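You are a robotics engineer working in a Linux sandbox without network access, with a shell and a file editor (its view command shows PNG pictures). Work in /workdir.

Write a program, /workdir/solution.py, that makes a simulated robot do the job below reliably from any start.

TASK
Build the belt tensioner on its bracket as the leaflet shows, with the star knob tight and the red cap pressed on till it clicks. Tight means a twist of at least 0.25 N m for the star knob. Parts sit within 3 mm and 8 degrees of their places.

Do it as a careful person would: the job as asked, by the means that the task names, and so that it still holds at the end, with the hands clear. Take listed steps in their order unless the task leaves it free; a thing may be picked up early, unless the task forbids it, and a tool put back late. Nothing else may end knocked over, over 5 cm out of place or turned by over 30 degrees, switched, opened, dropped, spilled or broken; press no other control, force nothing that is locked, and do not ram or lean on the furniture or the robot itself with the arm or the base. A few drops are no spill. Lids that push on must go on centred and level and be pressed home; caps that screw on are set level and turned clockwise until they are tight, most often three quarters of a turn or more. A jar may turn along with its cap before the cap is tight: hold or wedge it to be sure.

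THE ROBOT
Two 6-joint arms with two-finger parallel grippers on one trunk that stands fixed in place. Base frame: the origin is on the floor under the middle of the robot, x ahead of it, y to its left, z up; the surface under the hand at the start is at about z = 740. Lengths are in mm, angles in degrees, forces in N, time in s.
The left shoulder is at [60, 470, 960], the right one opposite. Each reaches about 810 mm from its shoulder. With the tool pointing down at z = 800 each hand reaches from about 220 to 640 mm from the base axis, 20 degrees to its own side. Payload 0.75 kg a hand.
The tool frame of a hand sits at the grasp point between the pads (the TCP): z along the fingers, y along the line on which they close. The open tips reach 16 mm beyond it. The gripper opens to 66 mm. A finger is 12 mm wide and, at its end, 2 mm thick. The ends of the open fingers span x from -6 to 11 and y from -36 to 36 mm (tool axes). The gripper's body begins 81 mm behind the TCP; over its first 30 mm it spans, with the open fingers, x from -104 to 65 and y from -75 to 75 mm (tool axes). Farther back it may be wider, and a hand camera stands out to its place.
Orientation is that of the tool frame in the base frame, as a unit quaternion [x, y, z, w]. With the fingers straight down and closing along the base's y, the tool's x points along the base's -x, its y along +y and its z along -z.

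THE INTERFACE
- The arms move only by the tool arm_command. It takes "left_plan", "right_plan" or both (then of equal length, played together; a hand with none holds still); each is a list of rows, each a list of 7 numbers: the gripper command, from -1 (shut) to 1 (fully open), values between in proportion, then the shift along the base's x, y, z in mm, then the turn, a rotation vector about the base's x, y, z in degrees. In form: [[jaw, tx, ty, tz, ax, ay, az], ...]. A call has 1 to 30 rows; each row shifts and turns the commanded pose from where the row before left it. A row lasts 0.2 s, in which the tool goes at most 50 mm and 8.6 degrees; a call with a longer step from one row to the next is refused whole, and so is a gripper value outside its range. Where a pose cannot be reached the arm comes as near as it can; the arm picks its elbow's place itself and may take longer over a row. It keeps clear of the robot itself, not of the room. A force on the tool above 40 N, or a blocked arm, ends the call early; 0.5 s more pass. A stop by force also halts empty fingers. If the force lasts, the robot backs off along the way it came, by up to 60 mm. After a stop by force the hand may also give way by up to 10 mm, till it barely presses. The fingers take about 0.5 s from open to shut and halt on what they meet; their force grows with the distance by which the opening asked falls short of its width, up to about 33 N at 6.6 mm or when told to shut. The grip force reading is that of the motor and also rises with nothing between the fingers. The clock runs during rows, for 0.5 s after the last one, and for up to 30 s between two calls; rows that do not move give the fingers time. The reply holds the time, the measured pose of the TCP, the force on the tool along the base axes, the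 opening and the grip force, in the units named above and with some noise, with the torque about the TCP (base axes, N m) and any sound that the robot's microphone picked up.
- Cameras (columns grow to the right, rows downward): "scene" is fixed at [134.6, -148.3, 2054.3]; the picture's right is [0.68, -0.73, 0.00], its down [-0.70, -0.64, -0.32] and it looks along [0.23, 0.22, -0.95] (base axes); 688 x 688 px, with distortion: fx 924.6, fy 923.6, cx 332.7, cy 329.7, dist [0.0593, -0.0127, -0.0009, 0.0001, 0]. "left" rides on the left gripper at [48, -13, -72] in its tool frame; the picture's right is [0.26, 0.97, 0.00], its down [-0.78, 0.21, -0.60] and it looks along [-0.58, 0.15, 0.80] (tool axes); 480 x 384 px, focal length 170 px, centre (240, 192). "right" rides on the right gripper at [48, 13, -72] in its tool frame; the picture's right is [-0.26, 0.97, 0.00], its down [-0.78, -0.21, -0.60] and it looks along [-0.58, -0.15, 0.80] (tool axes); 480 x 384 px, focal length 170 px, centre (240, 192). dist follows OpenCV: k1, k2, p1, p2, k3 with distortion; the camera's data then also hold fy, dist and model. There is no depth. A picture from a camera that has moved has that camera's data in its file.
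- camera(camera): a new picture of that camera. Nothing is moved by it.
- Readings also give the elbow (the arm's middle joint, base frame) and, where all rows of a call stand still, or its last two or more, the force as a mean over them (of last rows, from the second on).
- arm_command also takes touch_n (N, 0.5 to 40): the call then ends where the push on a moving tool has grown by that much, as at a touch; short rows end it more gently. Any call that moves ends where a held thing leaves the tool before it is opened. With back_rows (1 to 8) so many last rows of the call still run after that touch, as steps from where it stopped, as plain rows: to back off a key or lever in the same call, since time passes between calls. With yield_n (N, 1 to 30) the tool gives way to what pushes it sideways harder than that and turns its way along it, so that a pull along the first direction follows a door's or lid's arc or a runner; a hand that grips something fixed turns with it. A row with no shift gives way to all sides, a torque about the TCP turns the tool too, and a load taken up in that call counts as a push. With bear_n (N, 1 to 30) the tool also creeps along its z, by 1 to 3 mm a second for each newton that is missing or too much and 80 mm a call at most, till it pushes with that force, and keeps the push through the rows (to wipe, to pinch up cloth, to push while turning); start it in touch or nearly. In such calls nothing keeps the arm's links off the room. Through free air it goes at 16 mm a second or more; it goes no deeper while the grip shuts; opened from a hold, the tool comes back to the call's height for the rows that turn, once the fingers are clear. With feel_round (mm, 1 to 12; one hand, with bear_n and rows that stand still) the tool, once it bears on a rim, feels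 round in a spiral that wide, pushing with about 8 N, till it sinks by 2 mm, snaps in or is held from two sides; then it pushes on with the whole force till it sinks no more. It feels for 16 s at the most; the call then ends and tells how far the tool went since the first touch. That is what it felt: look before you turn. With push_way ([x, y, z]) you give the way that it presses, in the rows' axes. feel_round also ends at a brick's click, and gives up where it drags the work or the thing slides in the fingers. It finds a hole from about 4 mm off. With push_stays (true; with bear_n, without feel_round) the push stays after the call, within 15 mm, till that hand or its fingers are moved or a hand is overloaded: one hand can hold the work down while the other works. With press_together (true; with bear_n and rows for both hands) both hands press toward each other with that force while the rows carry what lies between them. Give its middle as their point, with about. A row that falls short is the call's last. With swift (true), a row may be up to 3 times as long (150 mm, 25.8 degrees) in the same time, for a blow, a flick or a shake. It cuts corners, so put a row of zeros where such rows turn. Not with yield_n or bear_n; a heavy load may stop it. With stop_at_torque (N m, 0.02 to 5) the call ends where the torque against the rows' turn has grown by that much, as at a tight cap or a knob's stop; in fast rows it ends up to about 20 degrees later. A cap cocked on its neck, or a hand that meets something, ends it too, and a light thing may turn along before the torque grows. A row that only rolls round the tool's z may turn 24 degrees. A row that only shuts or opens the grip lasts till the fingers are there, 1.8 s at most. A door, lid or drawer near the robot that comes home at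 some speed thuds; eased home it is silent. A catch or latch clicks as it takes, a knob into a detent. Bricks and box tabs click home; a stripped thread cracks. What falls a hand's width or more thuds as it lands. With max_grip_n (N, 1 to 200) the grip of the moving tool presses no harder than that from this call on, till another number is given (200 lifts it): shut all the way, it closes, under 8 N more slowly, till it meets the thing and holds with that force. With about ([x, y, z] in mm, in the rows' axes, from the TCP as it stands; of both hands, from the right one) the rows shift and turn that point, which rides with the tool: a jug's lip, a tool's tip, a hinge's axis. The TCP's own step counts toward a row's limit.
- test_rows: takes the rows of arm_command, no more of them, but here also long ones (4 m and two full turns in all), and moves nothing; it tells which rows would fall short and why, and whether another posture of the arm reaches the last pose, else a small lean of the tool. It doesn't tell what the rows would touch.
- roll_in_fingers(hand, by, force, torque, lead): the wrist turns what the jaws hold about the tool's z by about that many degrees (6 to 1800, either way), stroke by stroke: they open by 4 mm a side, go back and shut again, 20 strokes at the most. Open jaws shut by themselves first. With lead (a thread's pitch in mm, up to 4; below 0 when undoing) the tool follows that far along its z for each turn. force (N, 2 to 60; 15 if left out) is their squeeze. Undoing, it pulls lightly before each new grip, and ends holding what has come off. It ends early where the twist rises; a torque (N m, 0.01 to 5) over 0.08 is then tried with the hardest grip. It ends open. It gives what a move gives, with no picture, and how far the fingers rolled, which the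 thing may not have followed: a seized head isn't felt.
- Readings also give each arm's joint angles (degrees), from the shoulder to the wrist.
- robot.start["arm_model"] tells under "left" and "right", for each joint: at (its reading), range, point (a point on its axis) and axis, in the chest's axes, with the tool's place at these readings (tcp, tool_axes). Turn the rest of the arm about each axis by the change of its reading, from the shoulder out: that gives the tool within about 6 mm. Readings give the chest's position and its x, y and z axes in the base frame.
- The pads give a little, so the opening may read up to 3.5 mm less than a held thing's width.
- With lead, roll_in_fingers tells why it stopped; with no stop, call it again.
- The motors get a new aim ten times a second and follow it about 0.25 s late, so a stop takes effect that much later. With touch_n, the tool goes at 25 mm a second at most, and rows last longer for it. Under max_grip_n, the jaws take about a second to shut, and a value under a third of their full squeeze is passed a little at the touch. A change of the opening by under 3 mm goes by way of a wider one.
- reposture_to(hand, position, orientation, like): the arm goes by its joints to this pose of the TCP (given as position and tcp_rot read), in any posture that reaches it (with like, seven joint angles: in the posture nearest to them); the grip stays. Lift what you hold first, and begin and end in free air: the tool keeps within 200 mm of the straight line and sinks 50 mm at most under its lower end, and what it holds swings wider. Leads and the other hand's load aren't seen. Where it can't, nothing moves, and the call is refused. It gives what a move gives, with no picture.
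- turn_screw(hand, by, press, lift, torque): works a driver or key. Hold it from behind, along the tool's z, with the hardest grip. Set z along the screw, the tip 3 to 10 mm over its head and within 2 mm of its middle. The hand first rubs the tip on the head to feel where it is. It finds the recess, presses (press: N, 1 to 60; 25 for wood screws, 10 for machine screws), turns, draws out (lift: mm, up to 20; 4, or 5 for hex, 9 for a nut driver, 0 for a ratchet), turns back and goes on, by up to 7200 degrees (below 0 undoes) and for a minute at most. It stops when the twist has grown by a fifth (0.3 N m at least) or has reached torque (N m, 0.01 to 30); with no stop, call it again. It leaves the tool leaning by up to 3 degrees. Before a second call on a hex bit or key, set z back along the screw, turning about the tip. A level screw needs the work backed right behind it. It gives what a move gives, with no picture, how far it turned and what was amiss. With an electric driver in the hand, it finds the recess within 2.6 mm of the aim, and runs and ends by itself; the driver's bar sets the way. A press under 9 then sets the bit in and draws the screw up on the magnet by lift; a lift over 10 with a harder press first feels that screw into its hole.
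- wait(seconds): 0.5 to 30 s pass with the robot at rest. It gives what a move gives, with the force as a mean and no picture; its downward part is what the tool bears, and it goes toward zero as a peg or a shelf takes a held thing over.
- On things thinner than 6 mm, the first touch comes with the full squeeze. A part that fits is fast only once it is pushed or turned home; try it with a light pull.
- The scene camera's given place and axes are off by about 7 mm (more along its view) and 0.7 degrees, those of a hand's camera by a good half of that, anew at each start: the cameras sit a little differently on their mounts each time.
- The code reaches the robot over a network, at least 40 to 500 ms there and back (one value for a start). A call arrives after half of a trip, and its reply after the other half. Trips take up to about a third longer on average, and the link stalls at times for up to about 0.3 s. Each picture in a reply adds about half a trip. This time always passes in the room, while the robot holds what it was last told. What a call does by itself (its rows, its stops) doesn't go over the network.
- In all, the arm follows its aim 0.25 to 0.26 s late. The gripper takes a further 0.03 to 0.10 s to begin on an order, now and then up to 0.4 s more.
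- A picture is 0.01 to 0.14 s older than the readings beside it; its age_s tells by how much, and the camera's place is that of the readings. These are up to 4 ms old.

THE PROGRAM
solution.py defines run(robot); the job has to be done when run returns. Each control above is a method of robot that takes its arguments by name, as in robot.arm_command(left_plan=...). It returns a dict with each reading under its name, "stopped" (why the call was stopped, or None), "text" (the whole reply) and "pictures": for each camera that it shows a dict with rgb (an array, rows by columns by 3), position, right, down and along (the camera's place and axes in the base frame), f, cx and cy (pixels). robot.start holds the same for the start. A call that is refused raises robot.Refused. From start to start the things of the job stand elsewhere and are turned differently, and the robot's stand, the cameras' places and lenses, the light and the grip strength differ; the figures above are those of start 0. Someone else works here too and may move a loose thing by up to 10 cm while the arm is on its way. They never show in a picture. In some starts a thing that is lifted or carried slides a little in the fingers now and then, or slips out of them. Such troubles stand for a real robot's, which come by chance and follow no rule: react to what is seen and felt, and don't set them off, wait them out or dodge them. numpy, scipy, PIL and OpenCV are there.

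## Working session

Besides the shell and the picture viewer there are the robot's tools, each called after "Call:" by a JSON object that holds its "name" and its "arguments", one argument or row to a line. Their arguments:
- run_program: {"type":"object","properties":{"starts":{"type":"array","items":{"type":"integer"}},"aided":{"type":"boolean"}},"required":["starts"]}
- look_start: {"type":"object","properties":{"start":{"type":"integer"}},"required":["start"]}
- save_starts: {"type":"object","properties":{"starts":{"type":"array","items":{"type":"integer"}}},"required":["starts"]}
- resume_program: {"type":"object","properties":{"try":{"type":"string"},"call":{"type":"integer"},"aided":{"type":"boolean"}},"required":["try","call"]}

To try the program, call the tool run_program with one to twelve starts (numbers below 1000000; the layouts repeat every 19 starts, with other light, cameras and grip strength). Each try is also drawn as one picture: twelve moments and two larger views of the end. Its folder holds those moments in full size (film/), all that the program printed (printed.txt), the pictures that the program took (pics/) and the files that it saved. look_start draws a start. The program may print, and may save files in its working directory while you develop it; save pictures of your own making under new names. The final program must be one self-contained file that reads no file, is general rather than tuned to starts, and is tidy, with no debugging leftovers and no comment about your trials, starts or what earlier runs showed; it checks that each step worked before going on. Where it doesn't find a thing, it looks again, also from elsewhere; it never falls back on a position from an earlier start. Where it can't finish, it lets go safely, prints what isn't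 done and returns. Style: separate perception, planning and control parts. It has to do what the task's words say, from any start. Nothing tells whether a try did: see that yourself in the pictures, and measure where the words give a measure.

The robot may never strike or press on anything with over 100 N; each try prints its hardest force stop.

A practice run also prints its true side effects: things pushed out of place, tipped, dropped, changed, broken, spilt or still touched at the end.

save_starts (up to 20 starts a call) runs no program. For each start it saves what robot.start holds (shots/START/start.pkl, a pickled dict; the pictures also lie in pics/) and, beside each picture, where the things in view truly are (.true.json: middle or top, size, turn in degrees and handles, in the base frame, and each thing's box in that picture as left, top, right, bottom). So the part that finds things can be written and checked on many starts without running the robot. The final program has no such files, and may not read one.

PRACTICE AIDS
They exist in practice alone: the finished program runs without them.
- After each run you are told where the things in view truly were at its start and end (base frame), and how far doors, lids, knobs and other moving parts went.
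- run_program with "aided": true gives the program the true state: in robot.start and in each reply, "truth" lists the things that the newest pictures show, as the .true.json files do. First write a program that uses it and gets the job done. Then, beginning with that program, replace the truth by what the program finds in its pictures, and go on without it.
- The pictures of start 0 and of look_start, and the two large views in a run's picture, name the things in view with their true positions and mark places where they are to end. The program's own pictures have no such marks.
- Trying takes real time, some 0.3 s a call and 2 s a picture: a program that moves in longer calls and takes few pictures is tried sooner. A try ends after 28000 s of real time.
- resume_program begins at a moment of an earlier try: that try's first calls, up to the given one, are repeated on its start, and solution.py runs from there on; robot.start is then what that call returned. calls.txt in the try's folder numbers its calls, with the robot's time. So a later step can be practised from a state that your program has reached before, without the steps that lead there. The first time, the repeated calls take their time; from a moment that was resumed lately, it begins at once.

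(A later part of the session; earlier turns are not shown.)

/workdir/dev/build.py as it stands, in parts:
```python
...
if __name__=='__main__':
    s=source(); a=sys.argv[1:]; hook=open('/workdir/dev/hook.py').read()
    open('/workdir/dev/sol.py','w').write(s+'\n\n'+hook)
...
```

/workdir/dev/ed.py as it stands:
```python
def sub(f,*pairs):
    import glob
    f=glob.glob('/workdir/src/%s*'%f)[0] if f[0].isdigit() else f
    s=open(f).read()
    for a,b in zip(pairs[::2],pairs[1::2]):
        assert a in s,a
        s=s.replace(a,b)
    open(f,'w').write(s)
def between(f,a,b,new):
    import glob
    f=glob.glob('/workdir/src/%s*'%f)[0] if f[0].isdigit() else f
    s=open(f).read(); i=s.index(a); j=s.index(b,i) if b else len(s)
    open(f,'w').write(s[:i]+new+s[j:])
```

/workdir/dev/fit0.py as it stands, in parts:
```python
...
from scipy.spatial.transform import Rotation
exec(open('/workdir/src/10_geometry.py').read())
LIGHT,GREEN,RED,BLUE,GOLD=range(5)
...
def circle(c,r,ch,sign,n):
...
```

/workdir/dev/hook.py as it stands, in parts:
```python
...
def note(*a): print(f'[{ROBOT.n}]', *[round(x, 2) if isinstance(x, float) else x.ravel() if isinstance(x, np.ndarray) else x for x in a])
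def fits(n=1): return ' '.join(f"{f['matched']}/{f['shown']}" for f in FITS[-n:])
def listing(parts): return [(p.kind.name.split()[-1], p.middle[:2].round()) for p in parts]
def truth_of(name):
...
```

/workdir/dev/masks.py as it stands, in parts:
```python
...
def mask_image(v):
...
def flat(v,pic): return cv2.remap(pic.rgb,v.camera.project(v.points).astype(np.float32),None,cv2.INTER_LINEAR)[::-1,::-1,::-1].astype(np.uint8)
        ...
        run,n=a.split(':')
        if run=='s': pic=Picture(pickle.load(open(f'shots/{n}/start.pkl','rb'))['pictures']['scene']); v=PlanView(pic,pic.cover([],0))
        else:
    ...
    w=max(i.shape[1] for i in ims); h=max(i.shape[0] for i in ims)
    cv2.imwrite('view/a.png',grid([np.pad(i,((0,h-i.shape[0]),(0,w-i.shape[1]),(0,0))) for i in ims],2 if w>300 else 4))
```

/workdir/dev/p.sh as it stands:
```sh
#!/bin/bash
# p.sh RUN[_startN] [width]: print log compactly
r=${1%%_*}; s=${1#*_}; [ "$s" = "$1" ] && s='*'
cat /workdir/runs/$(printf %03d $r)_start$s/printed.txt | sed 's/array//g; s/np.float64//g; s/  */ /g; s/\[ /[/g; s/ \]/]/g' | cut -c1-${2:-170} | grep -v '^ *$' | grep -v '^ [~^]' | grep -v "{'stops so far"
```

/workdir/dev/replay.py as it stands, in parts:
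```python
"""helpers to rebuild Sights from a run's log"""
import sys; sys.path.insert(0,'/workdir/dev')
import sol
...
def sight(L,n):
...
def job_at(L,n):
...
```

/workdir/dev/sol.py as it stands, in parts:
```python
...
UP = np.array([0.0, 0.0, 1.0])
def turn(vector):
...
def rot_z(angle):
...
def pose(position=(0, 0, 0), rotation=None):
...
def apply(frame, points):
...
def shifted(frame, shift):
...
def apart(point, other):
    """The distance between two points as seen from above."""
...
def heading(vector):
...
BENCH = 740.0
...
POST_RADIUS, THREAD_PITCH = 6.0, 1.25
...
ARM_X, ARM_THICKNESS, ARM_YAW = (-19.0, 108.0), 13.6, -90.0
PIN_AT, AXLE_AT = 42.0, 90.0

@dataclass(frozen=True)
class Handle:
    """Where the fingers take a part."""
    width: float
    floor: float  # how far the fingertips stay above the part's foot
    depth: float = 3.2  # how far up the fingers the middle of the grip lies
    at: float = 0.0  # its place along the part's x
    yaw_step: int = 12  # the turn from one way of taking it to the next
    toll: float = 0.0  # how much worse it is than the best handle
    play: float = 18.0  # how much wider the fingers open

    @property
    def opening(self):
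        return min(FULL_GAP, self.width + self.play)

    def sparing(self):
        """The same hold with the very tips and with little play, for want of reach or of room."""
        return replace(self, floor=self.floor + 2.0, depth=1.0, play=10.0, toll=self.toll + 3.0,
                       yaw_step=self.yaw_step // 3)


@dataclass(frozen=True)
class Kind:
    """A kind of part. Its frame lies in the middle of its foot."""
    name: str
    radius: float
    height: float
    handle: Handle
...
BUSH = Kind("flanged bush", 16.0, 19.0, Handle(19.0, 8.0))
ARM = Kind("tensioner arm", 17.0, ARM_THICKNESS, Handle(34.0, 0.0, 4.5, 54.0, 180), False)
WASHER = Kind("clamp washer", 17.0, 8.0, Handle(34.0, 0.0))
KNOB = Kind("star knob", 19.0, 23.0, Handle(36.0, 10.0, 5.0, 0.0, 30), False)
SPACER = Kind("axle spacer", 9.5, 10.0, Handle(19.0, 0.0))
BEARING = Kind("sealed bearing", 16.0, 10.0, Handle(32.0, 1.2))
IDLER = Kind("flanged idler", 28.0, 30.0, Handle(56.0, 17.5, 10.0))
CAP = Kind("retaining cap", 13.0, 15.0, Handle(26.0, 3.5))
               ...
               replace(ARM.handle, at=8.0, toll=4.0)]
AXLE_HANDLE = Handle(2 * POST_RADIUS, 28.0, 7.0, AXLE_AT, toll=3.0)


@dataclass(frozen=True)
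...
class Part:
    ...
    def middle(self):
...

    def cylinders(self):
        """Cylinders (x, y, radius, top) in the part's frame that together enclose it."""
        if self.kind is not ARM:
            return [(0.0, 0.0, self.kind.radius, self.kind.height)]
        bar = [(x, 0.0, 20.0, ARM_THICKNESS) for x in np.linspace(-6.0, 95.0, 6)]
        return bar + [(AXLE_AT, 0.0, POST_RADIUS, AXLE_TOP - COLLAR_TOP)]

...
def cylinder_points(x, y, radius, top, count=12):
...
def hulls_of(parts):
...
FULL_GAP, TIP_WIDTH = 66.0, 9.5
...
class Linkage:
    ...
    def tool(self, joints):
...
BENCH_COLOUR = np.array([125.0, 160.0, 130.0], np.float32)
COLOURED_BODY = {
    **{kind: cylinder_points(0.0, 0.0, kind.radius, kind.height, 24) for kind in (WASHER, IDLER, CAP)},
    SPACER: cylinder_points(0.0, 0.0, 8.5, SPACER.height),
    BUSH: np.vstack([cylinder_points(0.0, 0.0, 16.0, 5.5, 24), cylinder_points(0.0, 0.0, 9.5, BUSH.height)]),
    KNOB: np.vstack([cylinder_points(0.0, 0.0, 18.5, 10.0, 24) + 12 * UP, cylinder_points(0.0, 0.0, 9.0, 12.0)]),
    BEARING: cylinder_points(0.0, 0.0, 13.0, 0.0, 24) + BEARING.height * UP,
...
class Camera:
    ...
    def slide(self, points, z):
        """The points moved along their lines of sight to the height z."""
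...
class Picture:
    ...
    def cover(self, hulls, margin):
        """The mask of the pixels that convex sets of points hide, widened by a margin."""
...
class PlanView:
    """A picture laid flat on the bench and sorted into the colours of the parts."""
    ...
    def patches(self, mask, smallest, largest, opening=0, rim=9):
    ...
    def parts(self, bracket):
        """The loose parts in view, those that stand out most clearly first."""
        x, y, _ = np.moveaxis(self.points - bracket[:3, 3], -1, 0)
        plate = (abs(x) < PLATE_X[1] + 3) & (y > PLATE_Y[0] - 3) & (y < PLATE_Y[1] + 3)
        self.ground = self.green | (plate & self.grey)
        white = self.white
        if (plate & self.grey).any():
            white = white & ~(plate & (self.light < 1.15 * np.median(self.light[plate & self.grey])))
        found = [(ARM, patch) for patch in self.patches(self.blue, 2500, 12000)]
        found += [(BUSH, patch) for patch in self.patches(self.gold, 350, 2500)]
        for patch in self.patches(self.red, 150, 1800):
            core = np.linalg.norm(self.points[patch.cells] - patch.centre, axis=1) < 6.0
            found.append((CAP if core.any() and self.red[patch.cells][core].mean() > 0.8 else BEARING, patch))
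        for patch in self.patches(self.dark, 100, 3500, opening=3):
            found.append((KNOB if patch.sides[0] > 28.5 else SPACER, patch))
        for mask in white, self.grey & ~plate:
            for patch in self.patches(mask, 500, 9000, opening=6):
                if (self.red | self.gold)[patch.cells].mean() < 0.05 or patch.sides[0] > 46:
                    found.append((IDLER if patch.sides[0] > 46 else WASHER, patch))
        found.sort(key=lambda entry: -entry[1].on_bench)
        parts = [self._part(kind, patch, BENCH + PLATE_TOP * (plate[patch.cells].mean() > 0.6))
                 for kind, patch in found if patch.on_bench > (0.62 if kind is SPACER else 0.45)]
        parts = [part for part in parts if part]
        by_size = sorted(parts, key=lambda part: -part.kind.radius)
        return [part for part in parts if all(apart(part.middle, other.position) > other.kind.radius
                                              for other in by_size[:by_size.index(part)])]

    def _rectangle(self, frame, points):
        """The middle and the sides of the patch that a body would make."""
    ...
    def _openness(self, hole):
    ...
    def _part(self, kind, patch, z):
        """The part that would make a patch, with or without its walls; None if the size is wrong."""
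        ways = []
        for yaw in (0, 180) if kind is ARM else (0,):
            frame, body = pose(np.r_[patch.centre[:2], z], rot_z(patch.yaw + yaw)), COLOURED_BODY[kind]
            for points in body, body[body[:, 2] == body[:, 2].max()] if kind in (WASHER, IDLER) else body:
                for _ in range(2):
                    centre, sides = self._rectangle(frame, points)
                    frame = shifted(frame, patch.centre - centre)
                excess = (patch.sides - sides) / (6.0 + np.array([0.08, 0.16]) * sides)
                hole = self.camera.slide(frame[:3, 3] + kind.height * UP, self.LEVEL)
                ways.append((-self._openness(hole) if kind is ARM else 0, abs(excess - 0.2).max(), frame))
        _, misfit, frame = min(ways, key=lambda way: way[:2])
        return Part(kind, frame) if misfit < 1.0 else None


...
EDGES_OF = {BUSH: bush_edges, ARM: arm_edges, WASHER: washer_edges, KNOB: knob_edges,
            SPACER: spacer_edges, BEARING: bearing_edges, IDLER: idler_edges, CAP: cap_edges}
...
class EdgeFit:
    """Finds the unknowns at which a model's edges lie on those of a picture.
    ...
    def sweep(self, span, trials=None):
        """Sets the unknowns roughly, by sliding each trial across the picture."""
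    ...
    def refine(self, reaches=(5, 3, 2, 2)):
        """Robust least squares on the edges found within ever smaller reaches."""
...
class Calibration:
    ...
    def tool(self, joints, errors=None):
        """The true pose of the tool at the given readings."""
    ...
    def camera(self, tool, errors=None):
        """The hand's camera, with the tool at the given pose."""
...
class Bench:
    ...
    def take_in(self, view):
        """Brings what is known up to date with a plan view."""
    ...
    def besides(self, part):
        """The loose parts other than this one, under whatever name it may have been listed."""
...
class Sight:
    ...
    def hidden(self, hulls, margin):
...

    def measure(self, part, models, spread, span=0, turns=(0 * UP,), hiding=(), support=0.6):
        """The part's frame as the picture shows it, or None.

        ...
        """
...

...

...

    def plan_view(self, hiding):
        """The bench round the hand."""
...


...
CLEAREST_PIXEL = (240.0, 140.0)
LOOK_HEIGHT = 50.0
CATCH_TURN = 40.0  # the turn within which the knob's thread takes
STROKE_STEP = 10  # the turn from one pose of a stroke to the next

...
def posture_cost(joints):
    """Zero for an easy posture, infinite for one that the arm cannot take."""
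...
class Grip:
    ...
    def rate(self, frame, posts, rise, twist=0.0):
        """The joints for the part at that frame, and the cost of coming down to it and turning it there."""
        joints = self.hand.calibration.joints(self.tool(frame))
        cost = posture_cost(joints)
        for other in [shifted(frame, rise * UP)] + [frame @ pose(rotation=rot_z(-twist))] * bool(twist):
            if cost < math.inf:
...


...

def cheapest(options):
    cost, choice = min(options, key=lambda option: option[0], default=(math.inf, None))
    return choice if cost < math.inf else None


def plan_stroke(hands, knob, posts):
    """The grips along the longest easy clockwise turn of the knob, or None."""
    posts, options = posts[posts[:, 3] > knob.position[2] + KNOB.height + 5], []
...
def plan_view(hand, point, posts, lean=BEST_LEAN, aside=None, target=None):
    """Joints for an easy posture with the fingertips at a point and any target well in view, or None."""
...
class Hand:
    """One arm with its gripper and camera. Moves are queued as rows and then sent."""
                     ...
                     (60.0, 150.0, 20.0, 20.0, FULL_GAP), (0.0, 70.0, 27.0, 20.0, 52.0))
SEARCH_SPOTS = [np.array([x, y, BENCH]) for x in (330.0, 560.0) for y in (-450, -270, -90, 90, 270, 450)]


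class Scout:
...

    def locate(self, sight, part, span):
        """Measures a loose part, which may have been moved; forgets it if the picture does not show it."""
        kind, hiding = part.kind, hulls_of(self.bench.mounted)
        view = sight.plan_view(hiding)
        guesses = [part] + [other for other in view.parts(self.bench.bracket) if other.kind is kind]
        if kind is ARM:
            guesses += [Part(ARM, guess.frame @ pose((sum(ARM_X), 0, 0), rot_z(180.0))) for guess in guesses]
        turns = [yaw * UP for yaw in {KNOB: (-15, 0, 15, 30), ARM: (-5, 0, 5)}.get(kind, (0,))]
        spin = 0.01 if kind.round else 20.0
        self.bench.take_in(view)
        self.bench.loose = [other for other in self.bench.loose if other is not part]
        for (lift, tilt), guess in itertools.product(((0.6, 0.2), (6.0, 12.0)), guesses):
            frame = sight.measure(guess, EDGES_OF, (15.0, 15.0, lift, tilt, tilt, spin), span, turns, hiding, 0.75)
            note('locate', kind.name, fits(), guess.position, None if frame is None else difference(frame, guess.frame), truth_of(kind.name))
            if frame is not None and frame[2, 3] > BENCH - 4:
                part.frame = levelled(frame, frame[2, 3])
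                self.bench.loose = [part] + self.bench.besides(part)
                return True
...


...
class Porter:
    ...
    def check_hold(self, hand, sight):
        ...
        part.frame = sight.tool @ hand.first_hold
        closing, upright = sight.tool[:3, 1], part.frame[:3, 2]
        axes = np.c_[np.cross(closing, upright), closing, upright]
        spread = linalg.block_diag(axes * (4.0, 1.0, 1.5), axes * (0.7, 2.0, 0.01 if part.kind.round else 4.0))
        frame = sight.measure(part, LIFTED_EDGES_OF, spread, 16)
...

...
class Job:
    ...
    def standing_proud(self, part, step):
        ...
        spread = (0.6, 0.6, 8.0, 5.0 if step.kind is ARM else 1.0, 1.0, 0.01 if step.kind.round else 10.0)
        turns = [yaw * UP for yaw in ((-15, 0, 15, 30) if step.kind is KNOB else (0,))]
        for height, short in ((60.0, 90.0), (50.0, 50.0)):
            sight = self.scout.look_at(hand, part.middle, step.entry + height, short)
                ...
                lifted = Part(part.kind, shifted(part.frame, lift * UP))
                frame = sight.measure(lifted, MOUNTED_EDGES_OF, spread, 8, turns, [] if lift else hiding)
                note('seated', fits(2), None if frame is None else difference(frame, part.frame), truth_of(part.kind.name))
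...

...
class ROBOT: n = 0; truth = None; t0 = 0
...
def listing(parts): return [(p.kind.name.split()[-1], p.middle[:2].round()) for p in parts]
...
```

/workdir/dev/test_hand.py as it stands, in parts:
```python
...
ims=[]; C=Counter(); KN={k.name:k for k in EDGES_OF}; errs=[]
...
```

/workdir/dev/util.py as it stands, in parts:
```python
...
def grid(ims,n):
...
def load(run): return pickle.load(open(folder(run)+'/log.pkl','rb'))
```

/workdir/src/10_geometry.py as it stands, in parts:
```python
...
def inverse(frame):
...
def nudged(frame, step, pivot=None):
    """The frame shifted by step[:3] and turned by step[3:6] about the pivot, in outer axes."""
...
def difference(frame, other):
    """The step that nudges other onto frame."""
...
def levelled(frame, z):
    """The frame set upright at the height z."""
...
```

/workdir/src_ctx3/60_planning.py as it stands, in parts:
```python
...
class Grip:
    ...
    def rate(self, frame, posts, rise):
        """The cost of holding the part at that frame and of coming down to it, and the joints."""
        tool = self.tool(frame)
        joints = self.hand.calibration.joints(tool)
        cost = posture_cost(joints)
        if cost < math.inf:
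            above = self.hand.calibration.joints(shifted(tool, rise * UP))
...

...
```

```bash
cd /workdir && cat > /tmp/t.py <<'E'
import sys; sys.path.insert(0,'/workdir/dev')
from replay import *
from masks import *
L=load('40_331'); job=job_at(L,111); ims=[]
for n in (111,123,157):
    l=[l for l in L['log'] if l[0]==n][0]; pic=Picture(l[3]['pictures']['scene'])
    v=PlanView(pic,pic.cover(hulls_of(job.bench.mounted),1)); print(listing(v.parts(job.bench.bracket)))
    for p in v.patches(v.dark,100,3500,opening=3):
        if apart(p.centre,(418,95))<40: print(p.centre,p.sides,p.on_bench, v._rectangle(pose((418,95,740)),COLOURED_BODY[KNOB]))
    i,j=int((418-190)/1.25),int((95+620)/1.25)
    for im in flat(v,pic),mask_image(v): ims.append(cv2.resize(im[::-1,::-1][i-40:i+40,j-40:j+40],None,fx=3,fy=3))
cv2.imwrite('view/a.png',grid(ims,6))
print([(l[0],l[2].get('camera')) for l in L['log'] if l[1]=='camera' and 108<l[0]<200])
E
python3 /tmp/t.py
```

```text
[('bearing', array([392., 195.])), ('bearing', array([ 427., -139.])), ('cap', array([501., 204.])), ('spacer', array([614., -59.])), ('idler', array([ 512., -133.]))]
[416.88  95.62 750.  ] (29.534268379211426, 36.60533905029297) 1.0 (array([419.17,  97.27, 750.  ]), array([37.16, 40.46]))
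[('bearing', array([392., 195.])), ('bearing', array([ 427., -139.])), ('cap', array([501., 204.])), ('spacer', array([615., -59.])), ('idler', array([ 512., -133.]))]
[416.88  95.62 750.  ] (29.534268379211426, 36.60533905029297) 1.0 (array([419.17,  97.27, 750.  ]), array([37.16, 40.46]))
[('bearing', array([392., 195.])), ('bearing', array([ 427., -139.])), ('cap', array([501., 204.])), ('spacer', array([614., -59.])), ('idler', array([ 512., -133.]))]
[416.88  95.62 750.  ] (29.534268379211426, 36.60533905029297) 1.0 (array([419.17,  97.27, 750.  ]), array([37.16, 40.46]))
[(111, 'scene'), (113, 'left'), (115, 'left'), (117, 'left'), (119, 'left'), (121, 'left'), (123, 'scene'), (125, 'left'), (127, 'left'), (129, 'left'), (132, 'right'), (135, 'left'), (138, 'right'), (141, 'left'), (144, 'right'), (147, 'left'), (150, 'right'), (152, 'right'), (154, 'right'), (157, 'scene'), (159, 'left'), (161, 'left'), (163, 'left'), (165, 'left'), (167, 'left'), (169, 'scene'), (171, 'left'), (173, 'left'), (175, 'left'), (178, 'right'), (181, 'left'), (184, 'right'), (187, 'left'), (190, 'right'), (193, 'left'), (196, 'right'), (198, 'right')]
```

View /workdir/view/a.png

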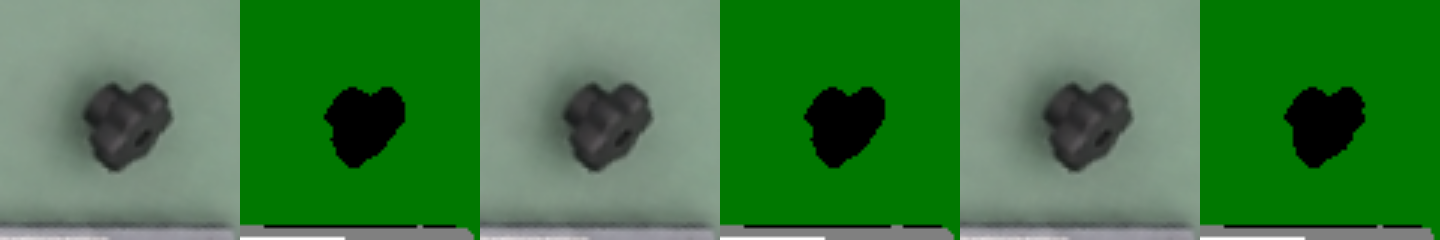

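```bash
cd /workdir && cp -r src /tmp/src_before_fallen && cat > /tmp/e.py <<'E'
import sys; sys.path.insert(0,'/workdir/dev')
from ed import *
sub('20','''AXLE_HANDLE = Handle(2 * POST_RADIUS, 28.0, 7.0, AXLE_AT, toll=3.0)
''','''AXLE_HANDLE = Handle(2 * POST_RADIUS, 28.0, 7.0, AXLE_AT, toll=3.0)
KNOB_FALLEN = pose((0.0, 9.0, 7.5), turn((52.0, 0.0, 0.0)))  # resting on the rims of its hub and its star
''')
between('40','COLOURED_BODY = {','\n\n@dataclass\nclass Camera','''KNOB_BODY = np.vstack([cylinder_points(0.0, 0.0, 18.5, 10.0, 24) + 12 * UP, cylinder_points(0.0, 0.0, 9.0, 12.0)])
# What may show of each kind of part in its colour: white walls are often too shaded, and the knob may have fallen over.
COLOURED_BODIES = {
    **{kind: [cylinder_points(0.0, 0.0, kind.radius, kind.height, 24)[first:] for first in (0, 24)]
       for kind in (WASHER, IDLER)},
    CAP: [cylinder_points(0.0, 0.0, CAP.radius, CAP.height, 24)],
    SPACER: [cylinder_points(0.0, 0.0, 8.5, SPACER.height)],
    BUSH: [np.vstack([cylinder_points(0.0, 0.0, 16.0, 5.5, 24), cylinder_points(0.0, 0.0, 9.5, BUSH.height)])],
    KNOB: [KNOB_BODY, apply(KNOB_FALLEN, KNOB_BODY)],
    BEARING: [cylinder_points(0.0, 0.0, 13.0, 0.0, 24) + BEARING.height * UP],
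    ARM: [np.array(list(itertools.product(ARM_X, (-17.0, 17.0), (0.0, ARM_THICKNESS))))]}
''')
between('40','''        """The part that would make a patch, with''','''        _, misfit, frame = min''','''        """The part that would make a patch; None if the size is wrong."""
        ways = []
        for yaw, points in itertools.product((0,) if kind.round else (0, 180), COLOURED_BODIES[kind]):
            frame = pose(np.r_[patch.centre[:2], z], rot_z(patch.yaw + yaw))
            for _ in range(3):
                centre, sides = self._rectangle(frame, points)
                frame = shifted(frame, patch.centre - centre)
            excess = (patch.sides - sides) / (6.0 + np.array([0.08, 0.16]) * sides)
            hole = self.camera.slide(frame[:3, 3] + kind.height * UP, self.LEVEL)
            ways.append((-self._openness(hole) if kind is ARM else 0, abs(excess - 0.2).max(), frame))
''')
sub('40','KNOB if patch.sides[0] > 28.5 else SPACER','KNOB if patch.sides[0] > 24 and patch.sides[1] > 32 else SPACER')
E
python3 /tmp/e.py; cat dev/test_scene.py dev/test_hand.py; cp dev/sol.py /tmp/sol_old.py; time python3 dev/test_scene.py | tail -15
```

```text
import sys,time,glob; sys.path.insert(0,'/workdir/dev')
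from sol import *
from util import *
from masks import mask_image, flat, Fake
ims=[]; tot=0
def crop(v,pic,xy,txt):
    r,c=((np.array(xy[:2])-v.corner)/v.CELL).astype(int); r=v.red.shape[0]-r; c=v.red.shape[1]-c
    if not (0<=r<v.red.shape[0] and 0<=c<v.red.shape[1]): return
    im=np.vstack([cv2.resize(np.pad(a,((40,40),(40,40),(0,0)))[r:r+80,c:c+80],(120,120)) for a in (flat(v,pic),mask_image(v))]); cv2.putText(im,txt,(2,12),0,.4,(0,0,0),3); cv2.putText(im,txt,(2,12),0,.4,(0,255,255)); ims.append(im)
def cases():
    for i in list(range(20))+list(range(100,160)):
        o=pickle.load(open(f'shots/{i}/start.pkl','rb')); yield i,o['pictures']['scene'],[x for x in json.load(open(f'shots/{i}/pics/000_scene.true.json'))['things'] if 'box' in x],o
    for d in sorted(glob.glob('runs/029*')):
        l=[l for l in pickle.load(open(d+'/log.pkl','rb'))['log'] if l[2].get('camera')=='scene'][0]; yield d[-2:]+'r',l[3]['pictures']['scene'],l[3]['truth'],None
for i,shot,T,o in cases():
    pic=Picture(shot); v=PlanView(pic,pic.cover([apply(Hand(Fake(o),h,[]).tool,hand_points(66)) for h in ("left","right")] if o else [],12)); b=v.bracket()
    P=v.parts(b if b is not None else pose((0,0,0))); s=''; used=[]; D=[]
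    for p in P:
        m=[x for x in T if x['name']==p.kind.name and apart(p.middle,x['centre'])<45]
        if m:
            used.append(m[0]['centre']); D.append(p.middle[:2]-m[0]['centre'][:2])
            if p.kind is ARM and abs(wrapped(heading(p.frame[:3,0])-m[0]['yaw']))>6: s+=' yaw%d'%wrapped(heading(p.frame[:3,0])-m[0]['yaw'])
        else: s+=' FALSE:%s'%(p.kind.name.split()[-1]); crop(v,pic,p.middle,f'{i} F {p.kind.name.split()[-1]}')
    d=np.median(D,axis=0) if D else np.zeros(2)
    for x in T:
        tot+=1
        if x['centre'] in used: continue
        near=np.linalg.norm(v.points[...,:2]-x['centre'][:2]-d,axis=-1); R=max(x['size'][:2])/2
        if (v.dark|~v.seen)[(near>R+6)&(near<R+12)].mean()>0.15: continue
        s+=' MISS:'+x['name'].split()[-1]; crop(v,pic,x['centre'][:2]+d,f"{i} M {x['name'].split()[-1]}")
    if s or b is None: print(i,'nobracket'*(b is None),s,end=' | ')
print(tot,len(ims)); cv2.imwrite('view/a.png',grid(ims[:40],10))
import sys,time,glob; sys.path.insert(0,'/workdir/dev')
from masks import *
from collections import Counter
ims=[]; C=Counter(); KN={k.name:k for k in EDGES_OF}; errs=[]
def crop(v,pic,xy,txt):
    r,c=((np.array(xy[:2])-v.corner)/v.CELL).astype(int); r=v.red.shape[0]-r; c=v.red.shape[1]-c
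    if not (0<=r<v.red.shape[0] and 0<=c<v.red.shape[1]): return
    im=np.vstack([cv2.resize(np.pad(a,((50,50),(50,50),(0,0)))[r:r+100,c:c+100],(120,120)) for a in (flat(v,pic),mask_image(v))]); cv2.putText(im,txt,(2,12),0,.36,(0,0,0),3); cv2.putText(im,txt,(2,12),0,.36,(0,255,255)); ims.append(im)
for d in sorted(glob.glob('runs/%03d*'%int(sys.argv[1]))):
    L=pickle.load(open(d+'/log.pkl','rb')); i=d.split('start')[1]; shown=set()
    for l in L['log']:
        if l[2].get('camera') not in ('left','right') or l[0]<12: continue
        job=job_at(L,l[0]); s=sight(L,l[0]); off=s.calibration.errors[21:23]
        if not off.any() or job.bench.bracket is None or s.gap<64: continue
        v=s.plan_view(hulls_of(job.bench.mounted)); P=v.parts(job.bench.bracket); T=l[3]['truth']; used=[]
        for p in P:
            m=[x for x in T if x['name']==p.kind.name and apart(p.middle,x['centre'][:2]+off)<(20 if x['foot_top_z'][0]<742 else 80)]; k=p.kind.name.split()[-1]
            if m:
                used.append(m[0]['centre']); C['ok']+=1
                if m[0]['foot_top_z'][0]<742: errs.append(apart(p.middle,m[0]['centre'][:2]+off))
            else:
                C['F'+k]+=1
                if ('F',k) not in shown: shown.add(('F',k)); crop(v,s.picture,p.middle,f'{i}:{l[0]} F {k}')
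        for x in T:
            if x['centre'] in used or x['foot_top_z'][0]>742: continue
            near=np.linalg.norm(v.points[...,:2]-x['centre'][:2]-off,axis=-1); R=max(x['size'][:2])/2+10; k=x['name'].split()[-1]
            if (v.seen&(near<R)).sum()*v.CELL**2<0.97*math.pi*R*R: continue
            C['M'+k]+=1
            if ('M',k) not in shown: shown.add(('M',k)); crop(v,s.picture,x['centre'][:2]+off,f"{i}:{l[0]} M {k}")
print(C,len(ims),np.percentile(errs,[50,90,99])); cv2.imwrite('view/a.png',grid(ims[:40],10))
0 nobracket  | 2 nobracket  | 3 nobracket  | 4 nobracket  | 5   FALSE:idler MISS:idler | 6 nobracket  FALSE:washer | 7 nobracket  | 8 nobracket  | 9 nobracket  | 11 nobracket  | 12 nobracket  | 13 nobracket  | 14 nobracket  | 15 nobracket  | 17 nobracket  | 19 nobracket  | 100 nobracket  | 102 nobracket  | 106 nobracket  | 108   FALSE:spacer | 109 nobracket  | 110 nobracket  | 111 nobracket  FALSE:idler | 112 nobracket  | 114 nobracket  | 115 nobracket  | 116 nobracket  | 117 nobracket  | 119 nobracket  | 120 nobracket  | 122 nobracket  | 123 nobracket  | 124 nobracket  | 126 nobracket  | 128 nobracket  | 129   FALSE:bush | 130 nobracket  | 132 nobracket  | 133 nobracket  | 134 nobracket  | 136 nobracket  | 137 nobracket  | 138 nobracket  | 139 nobracket  | 142 nobracket  | 144 nobracket  | 145 nobracket  | 146 nobracket  | 147 nobracket  | 148 nobracket  | 149 nobracket  | 150 nobracket  | 152 nobracket  | 155 nobracket  | 158 nobracket  | 159 nobracket  | 814 6
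real	0m34.600s
user	0m32.958s
sys	0m1.995s
```

```bash
cd /workdir && (python3 dev/test_hand.py 40 > /tmp/hand_old.txt 2>&1 &) ; sleep 5; python3 dev/build.py && cat > /tmp/t.py <<'E'
import sys,time; sys.path.insert(0,'/workdir/dev')
from replay import *
L=load('40_331'); job=job_at(L,111); ims=[]
for n in (113,115,117,119,121,125,165):
    s=sight(L,n); hiding=hulls_of(job.bench.mounted)
    G=[p for p in s.plan_view(hiding).parts(job.bench.bracket) if p.kind is KNOB]
    if not G: print(n,'unseen'); continue
    R=[]; t=time.time()
    for yaw in range(0,360,20):
        g=Part(KNOB,pose(G[0].position,rot_z(yaw))@KNOB_FALLEN); axis=g.frame[:3,2]
        spread=linalg.block_diag(np.diag((15,15,.6)),np.c_[np.diag((.2,.2,14)),14*axis])
        f=s.measure(g,EDGES_OF,spread,40,[a*axis for a in (-15,0,15,30)],hiding,0.1); F=sol.FITS[-1]
        R.append((round(F['matched']/max(1,F['shown']),2),yaw,f,F))
    b=max(R,key=lambda r:r[0]); f=b[2]
    print(n,G[0].position,[r[0] for r in R],round(time.time()-t,1)); print('    ',Part(KNOB,f).middle,round(heading(f[:3,2])),round(math.degrees(math.acos(f[2,2]))),round(heading(f[2,:2])%60))
    z=5; im=cv2.resize(s.picture.rgb[:,:,::-1].astype(np.uint8),None,fx=z,fy=z,interpolation=cv2.INTER_CUBIC); F=b[3]
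    for p,o,k in zip(F['pixels'],F['off'],F['ok']): cv2.circle(im,tuple(int(v) for v in np.round((p+.5)*z-.5)),2,(255,0,255) if k and abs(o)<.8 else (0,0,255) if k else (0,255,255),-1)
    c=(F['pixels'].mean(0)*z).astype(int); ims.append(np.pad(im,((150,150),(150,150),(0,0)))[c[1]:c[1]+300,c[0]:c[0]+300])
cv2.imwrite('view/b.png',grid(ims,len(ims)))
E
python3 /tmp/t.py
```

```text
113 unseen
115 [418.32  93.58 740.  ] [0.34, 0.44, 0.4, 0.59, 0.66, 0.88, 0.97, 0.97, 0.98, 0.94, 0.44, 0.46, 0.46, 0.33, 0.37, 0.39, 0.41, 0.33] 0.4
     [415.95  91.95 754.7 ] 49 55 9
117 [418.03  95.26 740.  ] [0.53, 0.4, 0.39, 0.47, 0.54, 0.67, 0.87, 0.89, 0.89, 0.47, 0.42, 0.4, 0.37, 0.39, 0.46, 0.51, 0.52, 0.53] 0.4
     [415.5   92.79 754.71] 47 52 7
119 [414.89  93.65 740.  ] [0.46, 0.36, 0.3, 0.24, 0.36, 0.41, 0.59, 0.8, 0.64, 0.38, 0.34, 0.29, 0.43, 0.24, 0.33, 0.34, 0.46, 0.46] 0.4
     [416.21  92.62 754.99] 48 52 9
121 [420.54  95.26 740.  ] [0.47, 0.43, 0.4, 0.39, 0.46, 0.52, 0.73, 0.81, 0.74, 0.44, 0.43, 0.38, 0.38, 0.37, 0.43, 0.46, 0.47, 0.52] 0.5
     [416.15  92.64 754.79] 49 52 9
125 unseen
165 [416.81  94.26 740.  ] [0.31, 0.31, 0.32, 0.31, 0.38, 0.36, 0.52, 0.83, 0.39, 0.38, 0.42, 0.34, 0.37, 0.29, 0.42, 0.44, 0.32, 0.42] 0.4
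     [416.68  92.45 755.1 ] 48 52 8
```

View /workdir/view/b.png

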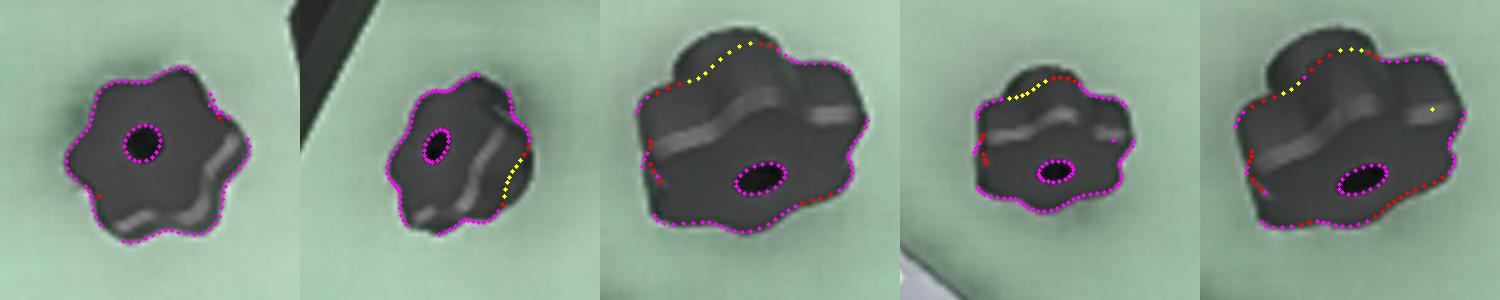

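```bash
cd /workdir && cat > /tmp/e.py <<'E'
import sys; sys.path.insert(0,'/workdir/dev')
from ed import *
between('55','    def measure(self, part','    def plan_view','''    def match(self, part, models, spread, span=0, spins=(0,), hiding=()):
        """How well the picture bears a part out, and the frame in which it does so best.

        spread tells how far the given frame may be off; the first search goes over span pixels
        and over the given spins about the part's axis.
        """
        camera, pivot = self.picture.camera, part.middle

        def view(step):
            return replace(camera, frame=inverse(nudged(part.frame, step, pivot)) @ camera.frame)

        spread = np.array(spread, float)
        fit = EdgeFit(self.picture, self.hidden(hiding, 2), models[part.kind], view,
                      np.diag(spread ** 2) if spread.ndim == 1 else spread @ spread.T)
        if span:
            fit.sweep(span, [np.r_[np.zeros(3), spin * part.axis] for spin in spins])
        fit.refine()
        return fit.support if fit.matched > 18 else 0.0, nudged(part.frame, fit.unknowns, pivot)

    def measure(self, part, models, spread, span=0, spins=(0,), hiding=()):
        """The part's frame as the picture shows it, or None."""
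        support, frame = self.match(part, models, spread, span, spins, hiding)
        return frame if support > 0.6 else None

    def measure_loose(self, sighting, span, lift, tilt, hiding):
        """The frame of a part on the bench, whichever way it lies, or None."""
        kind, options = sighting.kind, []
        spins, spin = {KNOB: KNOB_SPINS, ARM: (-5, 0, 5)}.get(kind, (0,)), 0.01 if kind.round else 14.0
        for guess in [sighting] + sighting.look_alikes():
            spread = linalg.block_diag(15.0, 15.0, lift, np.c_[np.diag((tilt, tilt, spin)), spin * guess.axis])
            support, frame = self.match(guess, EDGES_OF, spread, span, spins, hiding)
            if support > (0.75 if guess.upright else 0.62) and frame[2, 3] > BENCH - 4:
                options.append((-support, levelled(frame, frame[2, 3]) if guess.upright else frame))
        return cheapest(options)

''')
between('80','    def locate(self',None,'''    def locate(self, sight, part, span):
        """Measures a loose part, which may have been moved; forgets it if the picture does not show it."""
        hiding = hulls_of(self.bench.mounted)
        view = sight.plan_view(hiding)
        sightings = [part] + [other for other in view.parts(self.bench.bracket) if other.kind is part.kind]
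        self.bench.take_in(view)
        self.bench.loose = [other for other in self.bench.loose if other is not part]
        for (lift, tilt), sighting in itertools.product((LYING_FLAT, PROPPED_UP), sightings):
            frame = sight.measure_loose(sighting, span, lift, tilt, hiding)
            note('locate', part.kind.name, best_fit(1 + len(sighting.look_alikes())), sighting.position, None if frame is None else difference(frame, sighting.frame), truth_of(part.kind.name))
            if frame is not None:
                part.frame = frame
                self.bench.loose = [part] + self.bench.besides(part)
                return True
        self.bench.refuted.append(part)
        return False
''')
sub('80','''for y in (-450, -270, -90, 90, 270, 450)]
''','''for y in (-450, -270, -90, 90, 270, 450)]
LYING_FLAT, PROPPED_UP = (0.6, 0.2), (6.0, 12.0)  # how far a loose part's height and tilt may be off
''')
sub('20','''    def cylinders(self):''','''    @property
    def axis(self):
        return self.frame[:3, 2]

    @property
    def upright(self):
        return self.axis[2] > 0.9

    def look_alikes(self):
        """The other ways in which the part may lie and still make much the same patch of colour."""
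        if self.kind is ARM:
            return [Part(ARM, self.frame @ pose((sum(ARM_X), 0.0, 0.0), rot_z(180.0)))]
        spot = np.r_[self.middle[:2], BENCH]
        return [Part(KNOB, pose(spot, rot_z(yaw)) @ KNOB_FALLEN) for yaw in range(0, 360, 15) if self.kind is KNOB]

    def cylinders(self):''','''its hub and its star
''','''its hub and its star
KNOB_SPINS = (-15, 0, 15, 30)  # spread over one of its six lobes
''')
sub('60','''def cheapest(options):
    cost, choice = min(options, key=lambda option: option[0], default=(math.inf, None))
    return choice if cost < math.inf else None


''','','''        joints = self.hand.calibration.joints(self.tool(frame))
        cost = posture_cost(joints)
''','''        tool = self.tool(frame)
        joints = self.hand.calibration.joints(tool)
        cost = posture_cost(joints) if abs(tool[2, 1]) < MOST_SLANT else math.inf
''','''LOOK_HEIGHT = 50.0
''','''LOOK_HEIGHT = 50.0
MOST_SLANT = 0.23  # the slope of the line on which the fingers close
''')
open('/workdir/src/10_geometry.py','a').write('''

def cheapest(options):
    """The choice from pairs of a cost and a choice, or None if there is none at a finite cost."""
    cost, choice = min(options, key=lambda option: option[0], default=(math.inf, None))
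    return choice if cost < math.inf else None
''')
sub('90','''        turns = [yaw * UP for yaw in ((-15, 0, 15, 30) if step.kind is KNOB else (0,))]
''','''        spins = KNOB_SPINS if step.kind is KNOB else (0,)
''','spread, 8, turns,','spread, 8, spins,')
sub('85','''        closing, upright = sight.tool[:3, 1], part.frame[:3, 2]
        axes = np.c_[np.cross(closing, upright), closing, upright]
''','''        closing = sight.tool[:3, 1]
        axes = np.c_[np.cross(closing, part.axis), closing, part.axis]
''')
sub('/workdir/dev/hook.py','def listing(','''def best_fit(n): f = max(FITS[-n:], key=lambda f: f['matched'] / max(1, f['shown'])); return f"{f['matched']}/{f['shown']}"
def listing(''')
E
python3 /tmp/e.py; while pgrep -f test_hand >/dev/null; do sleep 3; done; cat /tmp/hand_old.txt; python3 dev/build.py --resume 40_331 109 && (python3 dev/test_hand.py 40 & python3 dev/test_scene.py | sed 's/[0-9]* nobracket  | //g'; wait)
```

```text
Counter({'ok': 640, 'Fwasher': 16, 'Mknob': 7, 'Fspacer': 3, 'Midler': 2, 'Fidler': 2, 'Mspacer': 1}) 16 [ 3.91  9.17 15.16]
5   FALSE:idler MISS:idler | 6 nobracket  FALSE:washer | 108   FALSE:spacer | 111 nobracket  FALSE:idler | 129   FALSE:bush | 53r   FALSE:knob | 814 7
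Counter({'ok': 652, 'Fwasher': 16, 'Fspacer': 3, 'Midler': 2, 'Fidler': 2, 'Mspacer': 1}) 15 [ 3.96  9.04 15.11]
```

Call:
{"name": "resume_program", "arguments": {
  "try": "040_start331",
  "call": 109,
  "aided": true
}}

```text
start 331: the program ran to its end; ended at 578 s after 178 calls; force stops 0; side effects: none; picture: runs/041_start331/film.png
truly, at the start (base frame, mm): flanged bush middle [349.0, 165.0, 750.0], turned 68.0 degrees; tensioner arm middle [577.0, 307.0, 771.0], turned -154.0 degrees; clamp washer middle [583.0, 215.0, 744.0], turned 73.0 degrees; axle spacer middle [628.0, -65.0, 745.0], turned 30.0 degrees; sealed bearing middle [405.0, 186.0, 745.0], turned 4.0 degrees; flanged idler middle [527.0, -139.0, 755.0], turned 0.0 degrees; sealed bearing middle [442.0, -145.0, 745.0], turned 59.0 degrees; star knob middle [435.0, -53.0, 752.0], turned 85.0 degrees; retaining cap middle [513.0, 195.0, 747.0], turned 142.0 degrees
truly, at the end (base frame, mm): tensioner arm middle [520.0, 50.0, 787.0], turned -90.0 degrees; clamp washer middle [519.0, 95.0, 774.0], turned 55.0 degrees; flanged idler middle [521.0, 5.0, 795.0], turned 21.0 degrees; sealed bearing middle [520.0, 5.0, 805.0], turned 87.0 degrees; star knob middle [520.0, 95.0, 789.0], turned -113.0 degrees; retaining cap middle [520.0, 5.0, 818.0], turned 144.0 degrees
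```

```bash
cd /workdir && dev/p.sh 41_331 190 | sed -n '1,/tighten/p'
cat > /tmp/t.py <<'E'
import sys,time,glob; sys.path.insert(0,'/workdir/dev')
from replay import *
A=[];B=[]
for d in sorted(glob.glob('runs/038*')):
    L=pickle.load(open(d+'/log.pkl','rb')); txt=open(d+'/printed.txt').read()
    for m in re.finditer(r'\[(\d+)\] locate (star knob|axle spacer|retaining cap|sealed bearing) \S+ \[(.*?)\] \[(.*?)\]',txt):
        n=int(m[1]); p=np.array(m[3].split(),float); s=sight(L,n); job=job_at(L,n); del sol.FITS[:]
        s.measure_loose(Part(KNOB,pose(p)),40,6.,12.,hulls_of(job.bench.mounted)); S=[f['matched']/max(1,f['shown']) for f in sol.FITS]
        (A if m[2]=='star knob' else B).append((round(max(S[1:]),2),round(S[0],2),m[2][-4:]))
print(sorted(A)[::-1]); print(sorted(B)[::-1][:10],len(B))
E
python3 /tmp/t.py
```

```text
== call 109 real 0s: star knob
[111] overview [506.25 101.88] [('bearing', ([392., 195.])), ('bearing', ([427., -139.])), ('cap', ([501., 204.])), ('spacer', ([614., -59.])), ('idler', ([512., -133.])), ('knob', ([415., 9
[111] plan star knob left (21, 60, ([506.25, 101.88, 777.5]), (0.74))
[113] locate star knob 75/90 [415.45 93.22 740.] [-5.44 -7.42 8. -30.2 42.01 23.] [([430.0, 85.0, 755.0], [732.0, 778.0], 35.0, 52)]
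[113] plan star knob left (27, 240, ([506.25, 101.88, 777.5]), (1.32))
[115] locate star knob 84/90 [410.01 85.8 748.] [-0.23 -0.54 0.78 -1.56 1.91 0.31] [([430.0, 85.0, 755.0], [732.0, 778.0], 35.0, 52)]
[118] at grip [0.26 0.37 -0.22 -0.03 0.02 0.19]
[119] closed 36.1 23.3 [-1.23 -0. 1.09 0.08 0.1 -0.36]
[121] hold 72/72 36.1 [1.09 -0.22 1.14 -0.06 0.45 -0.07]
[124] bracket 165/165 [0.26 -0.06 -0.09]
[124] hold 74/74 35.7 [1.07 -0.22 0.22 0.02 0.31 8.68]
[126] bracket 164/164 [-0.1 0.03 -0.03]
[126] hold 73/74 35.7 [1.13 -0.27 0.24 -0.13 0.15 8.7]
[126] off [-1.16 -0.64 13.4 0.06 0.06 0.15]
== call 126 real 50s: aligned
[127] down 4.6 [-0.78 -1.81 4.41] [-6.2, 4.8, 1.5]
[128] down 1.41 [0.38 -0.46 2.42] [-5.4, 3.0, 3.9]
[129] down -4.5 [0.68 -0.66 2.25] [-7.6, 5.9, 12.1]
[131] pull 0.41 [11.7, -9.0, -14.1]
== call 132 real 65s: tighten
[(1.0, 1.0, 'knob'), (1.0, 1.0, 'knob'), (1.0, 1.0, 'knob'), (1.0, 1.0, 'knob'), (1.0, 1.0, 'knob'), (1.0, 1.0, 'knob'), (1.0, 1.0, 'knob'), (1.0, 1.0, 'knob'), (1.0, 1.0, 'knob'), (1.0, 1.0, 'knob'), (1.0, 1.0, 'knob'), (1.0, 1.0, 'knob'), (1.0, 1.0, 'knob'), (1.0, 1.0, 'knob'), (1.0, 1.0, 'knob'), (1.0, 1.0, 'knob'), (1.0, 1.0, 'knob'), (1.0, 0.99, 'knob'), (1.0, 0.99, 'knob'), (0.99, 0.99, 'knob'), (0.99, 0.99, 'knob'), (0.96, 0.94, 'knob'), (0.72, 0.97, 'knob'), (0.59, 0.92, 'knob')]
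[(0.58, 0.27, 'ring'), (0.54, 0.29, 'ring'), (0.53, 0.34, 'ring'), (0.53, 0.21, 'ring'), (0.5, 0.24, 'ring'), (0.5, 0.24, 'ring'), (0.49, 0.32, 'ring'), (0.49, 0.23, 'ring'), (0.48, 0.38, 'ring'), (0.47, 0.23, 'ring')] 109
```

```bash
cd /workdir && cat > /tmp/e.py <<'E'
import sys; sys.path.insert(0,'/workdir/dev')
from ed import *
sub('55','levelled(frame, frame[2, 3]) if guess.upright else frame','levelled(frame, frame[2, 3]) if Part(kind, frame).upright else frame')
E
python3 /tmp/e.py; cat > dev/drops.py <<'E'
# practice harness: lets go of carried parts at random rows
_send = Hand.send; _travel = Hand.travel; RNG = []; DROPPED = collections.Counter()
def travel(s, joints, posts):
    s.carrying = bool(s.held)
    try: _travel(s, joints, posts)
    finally: s.carrying = False
def send(s):
    if not RNG: RNG.append(np.random.default_rng(int(abs(ROBOT.start['left_position'][0]) * 10)))
    g = RNG[0]
    if getattr(s, 'carrying', False) and s.held and 6 < len(s.rows) and DROPPED[len(JOB.bench.mounted)] < 2 and g.random() < (0.7 if s.held.kind is KNOB else 0.45):
        DROPPED[len(JOB.bench.mounted)] += 1
        i = int(g.integers(0, min(len(s.rows), 30) - 4)); name = s.held.kind.name
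        for r in s.rows[i:i + 2]: r[0] = min(1.0, 2 * (s.gap + 7) / FULL_GAP - 1)
        try: return _send(s)
        finally: note('DROP', name, i, s.tool[:3, 3], truth_of(name))
    return _send(s)
Hand.send = send; Hand.travel = travel
E
python3 dev/build.py dev/drops.py
```

```text
(no output)
```

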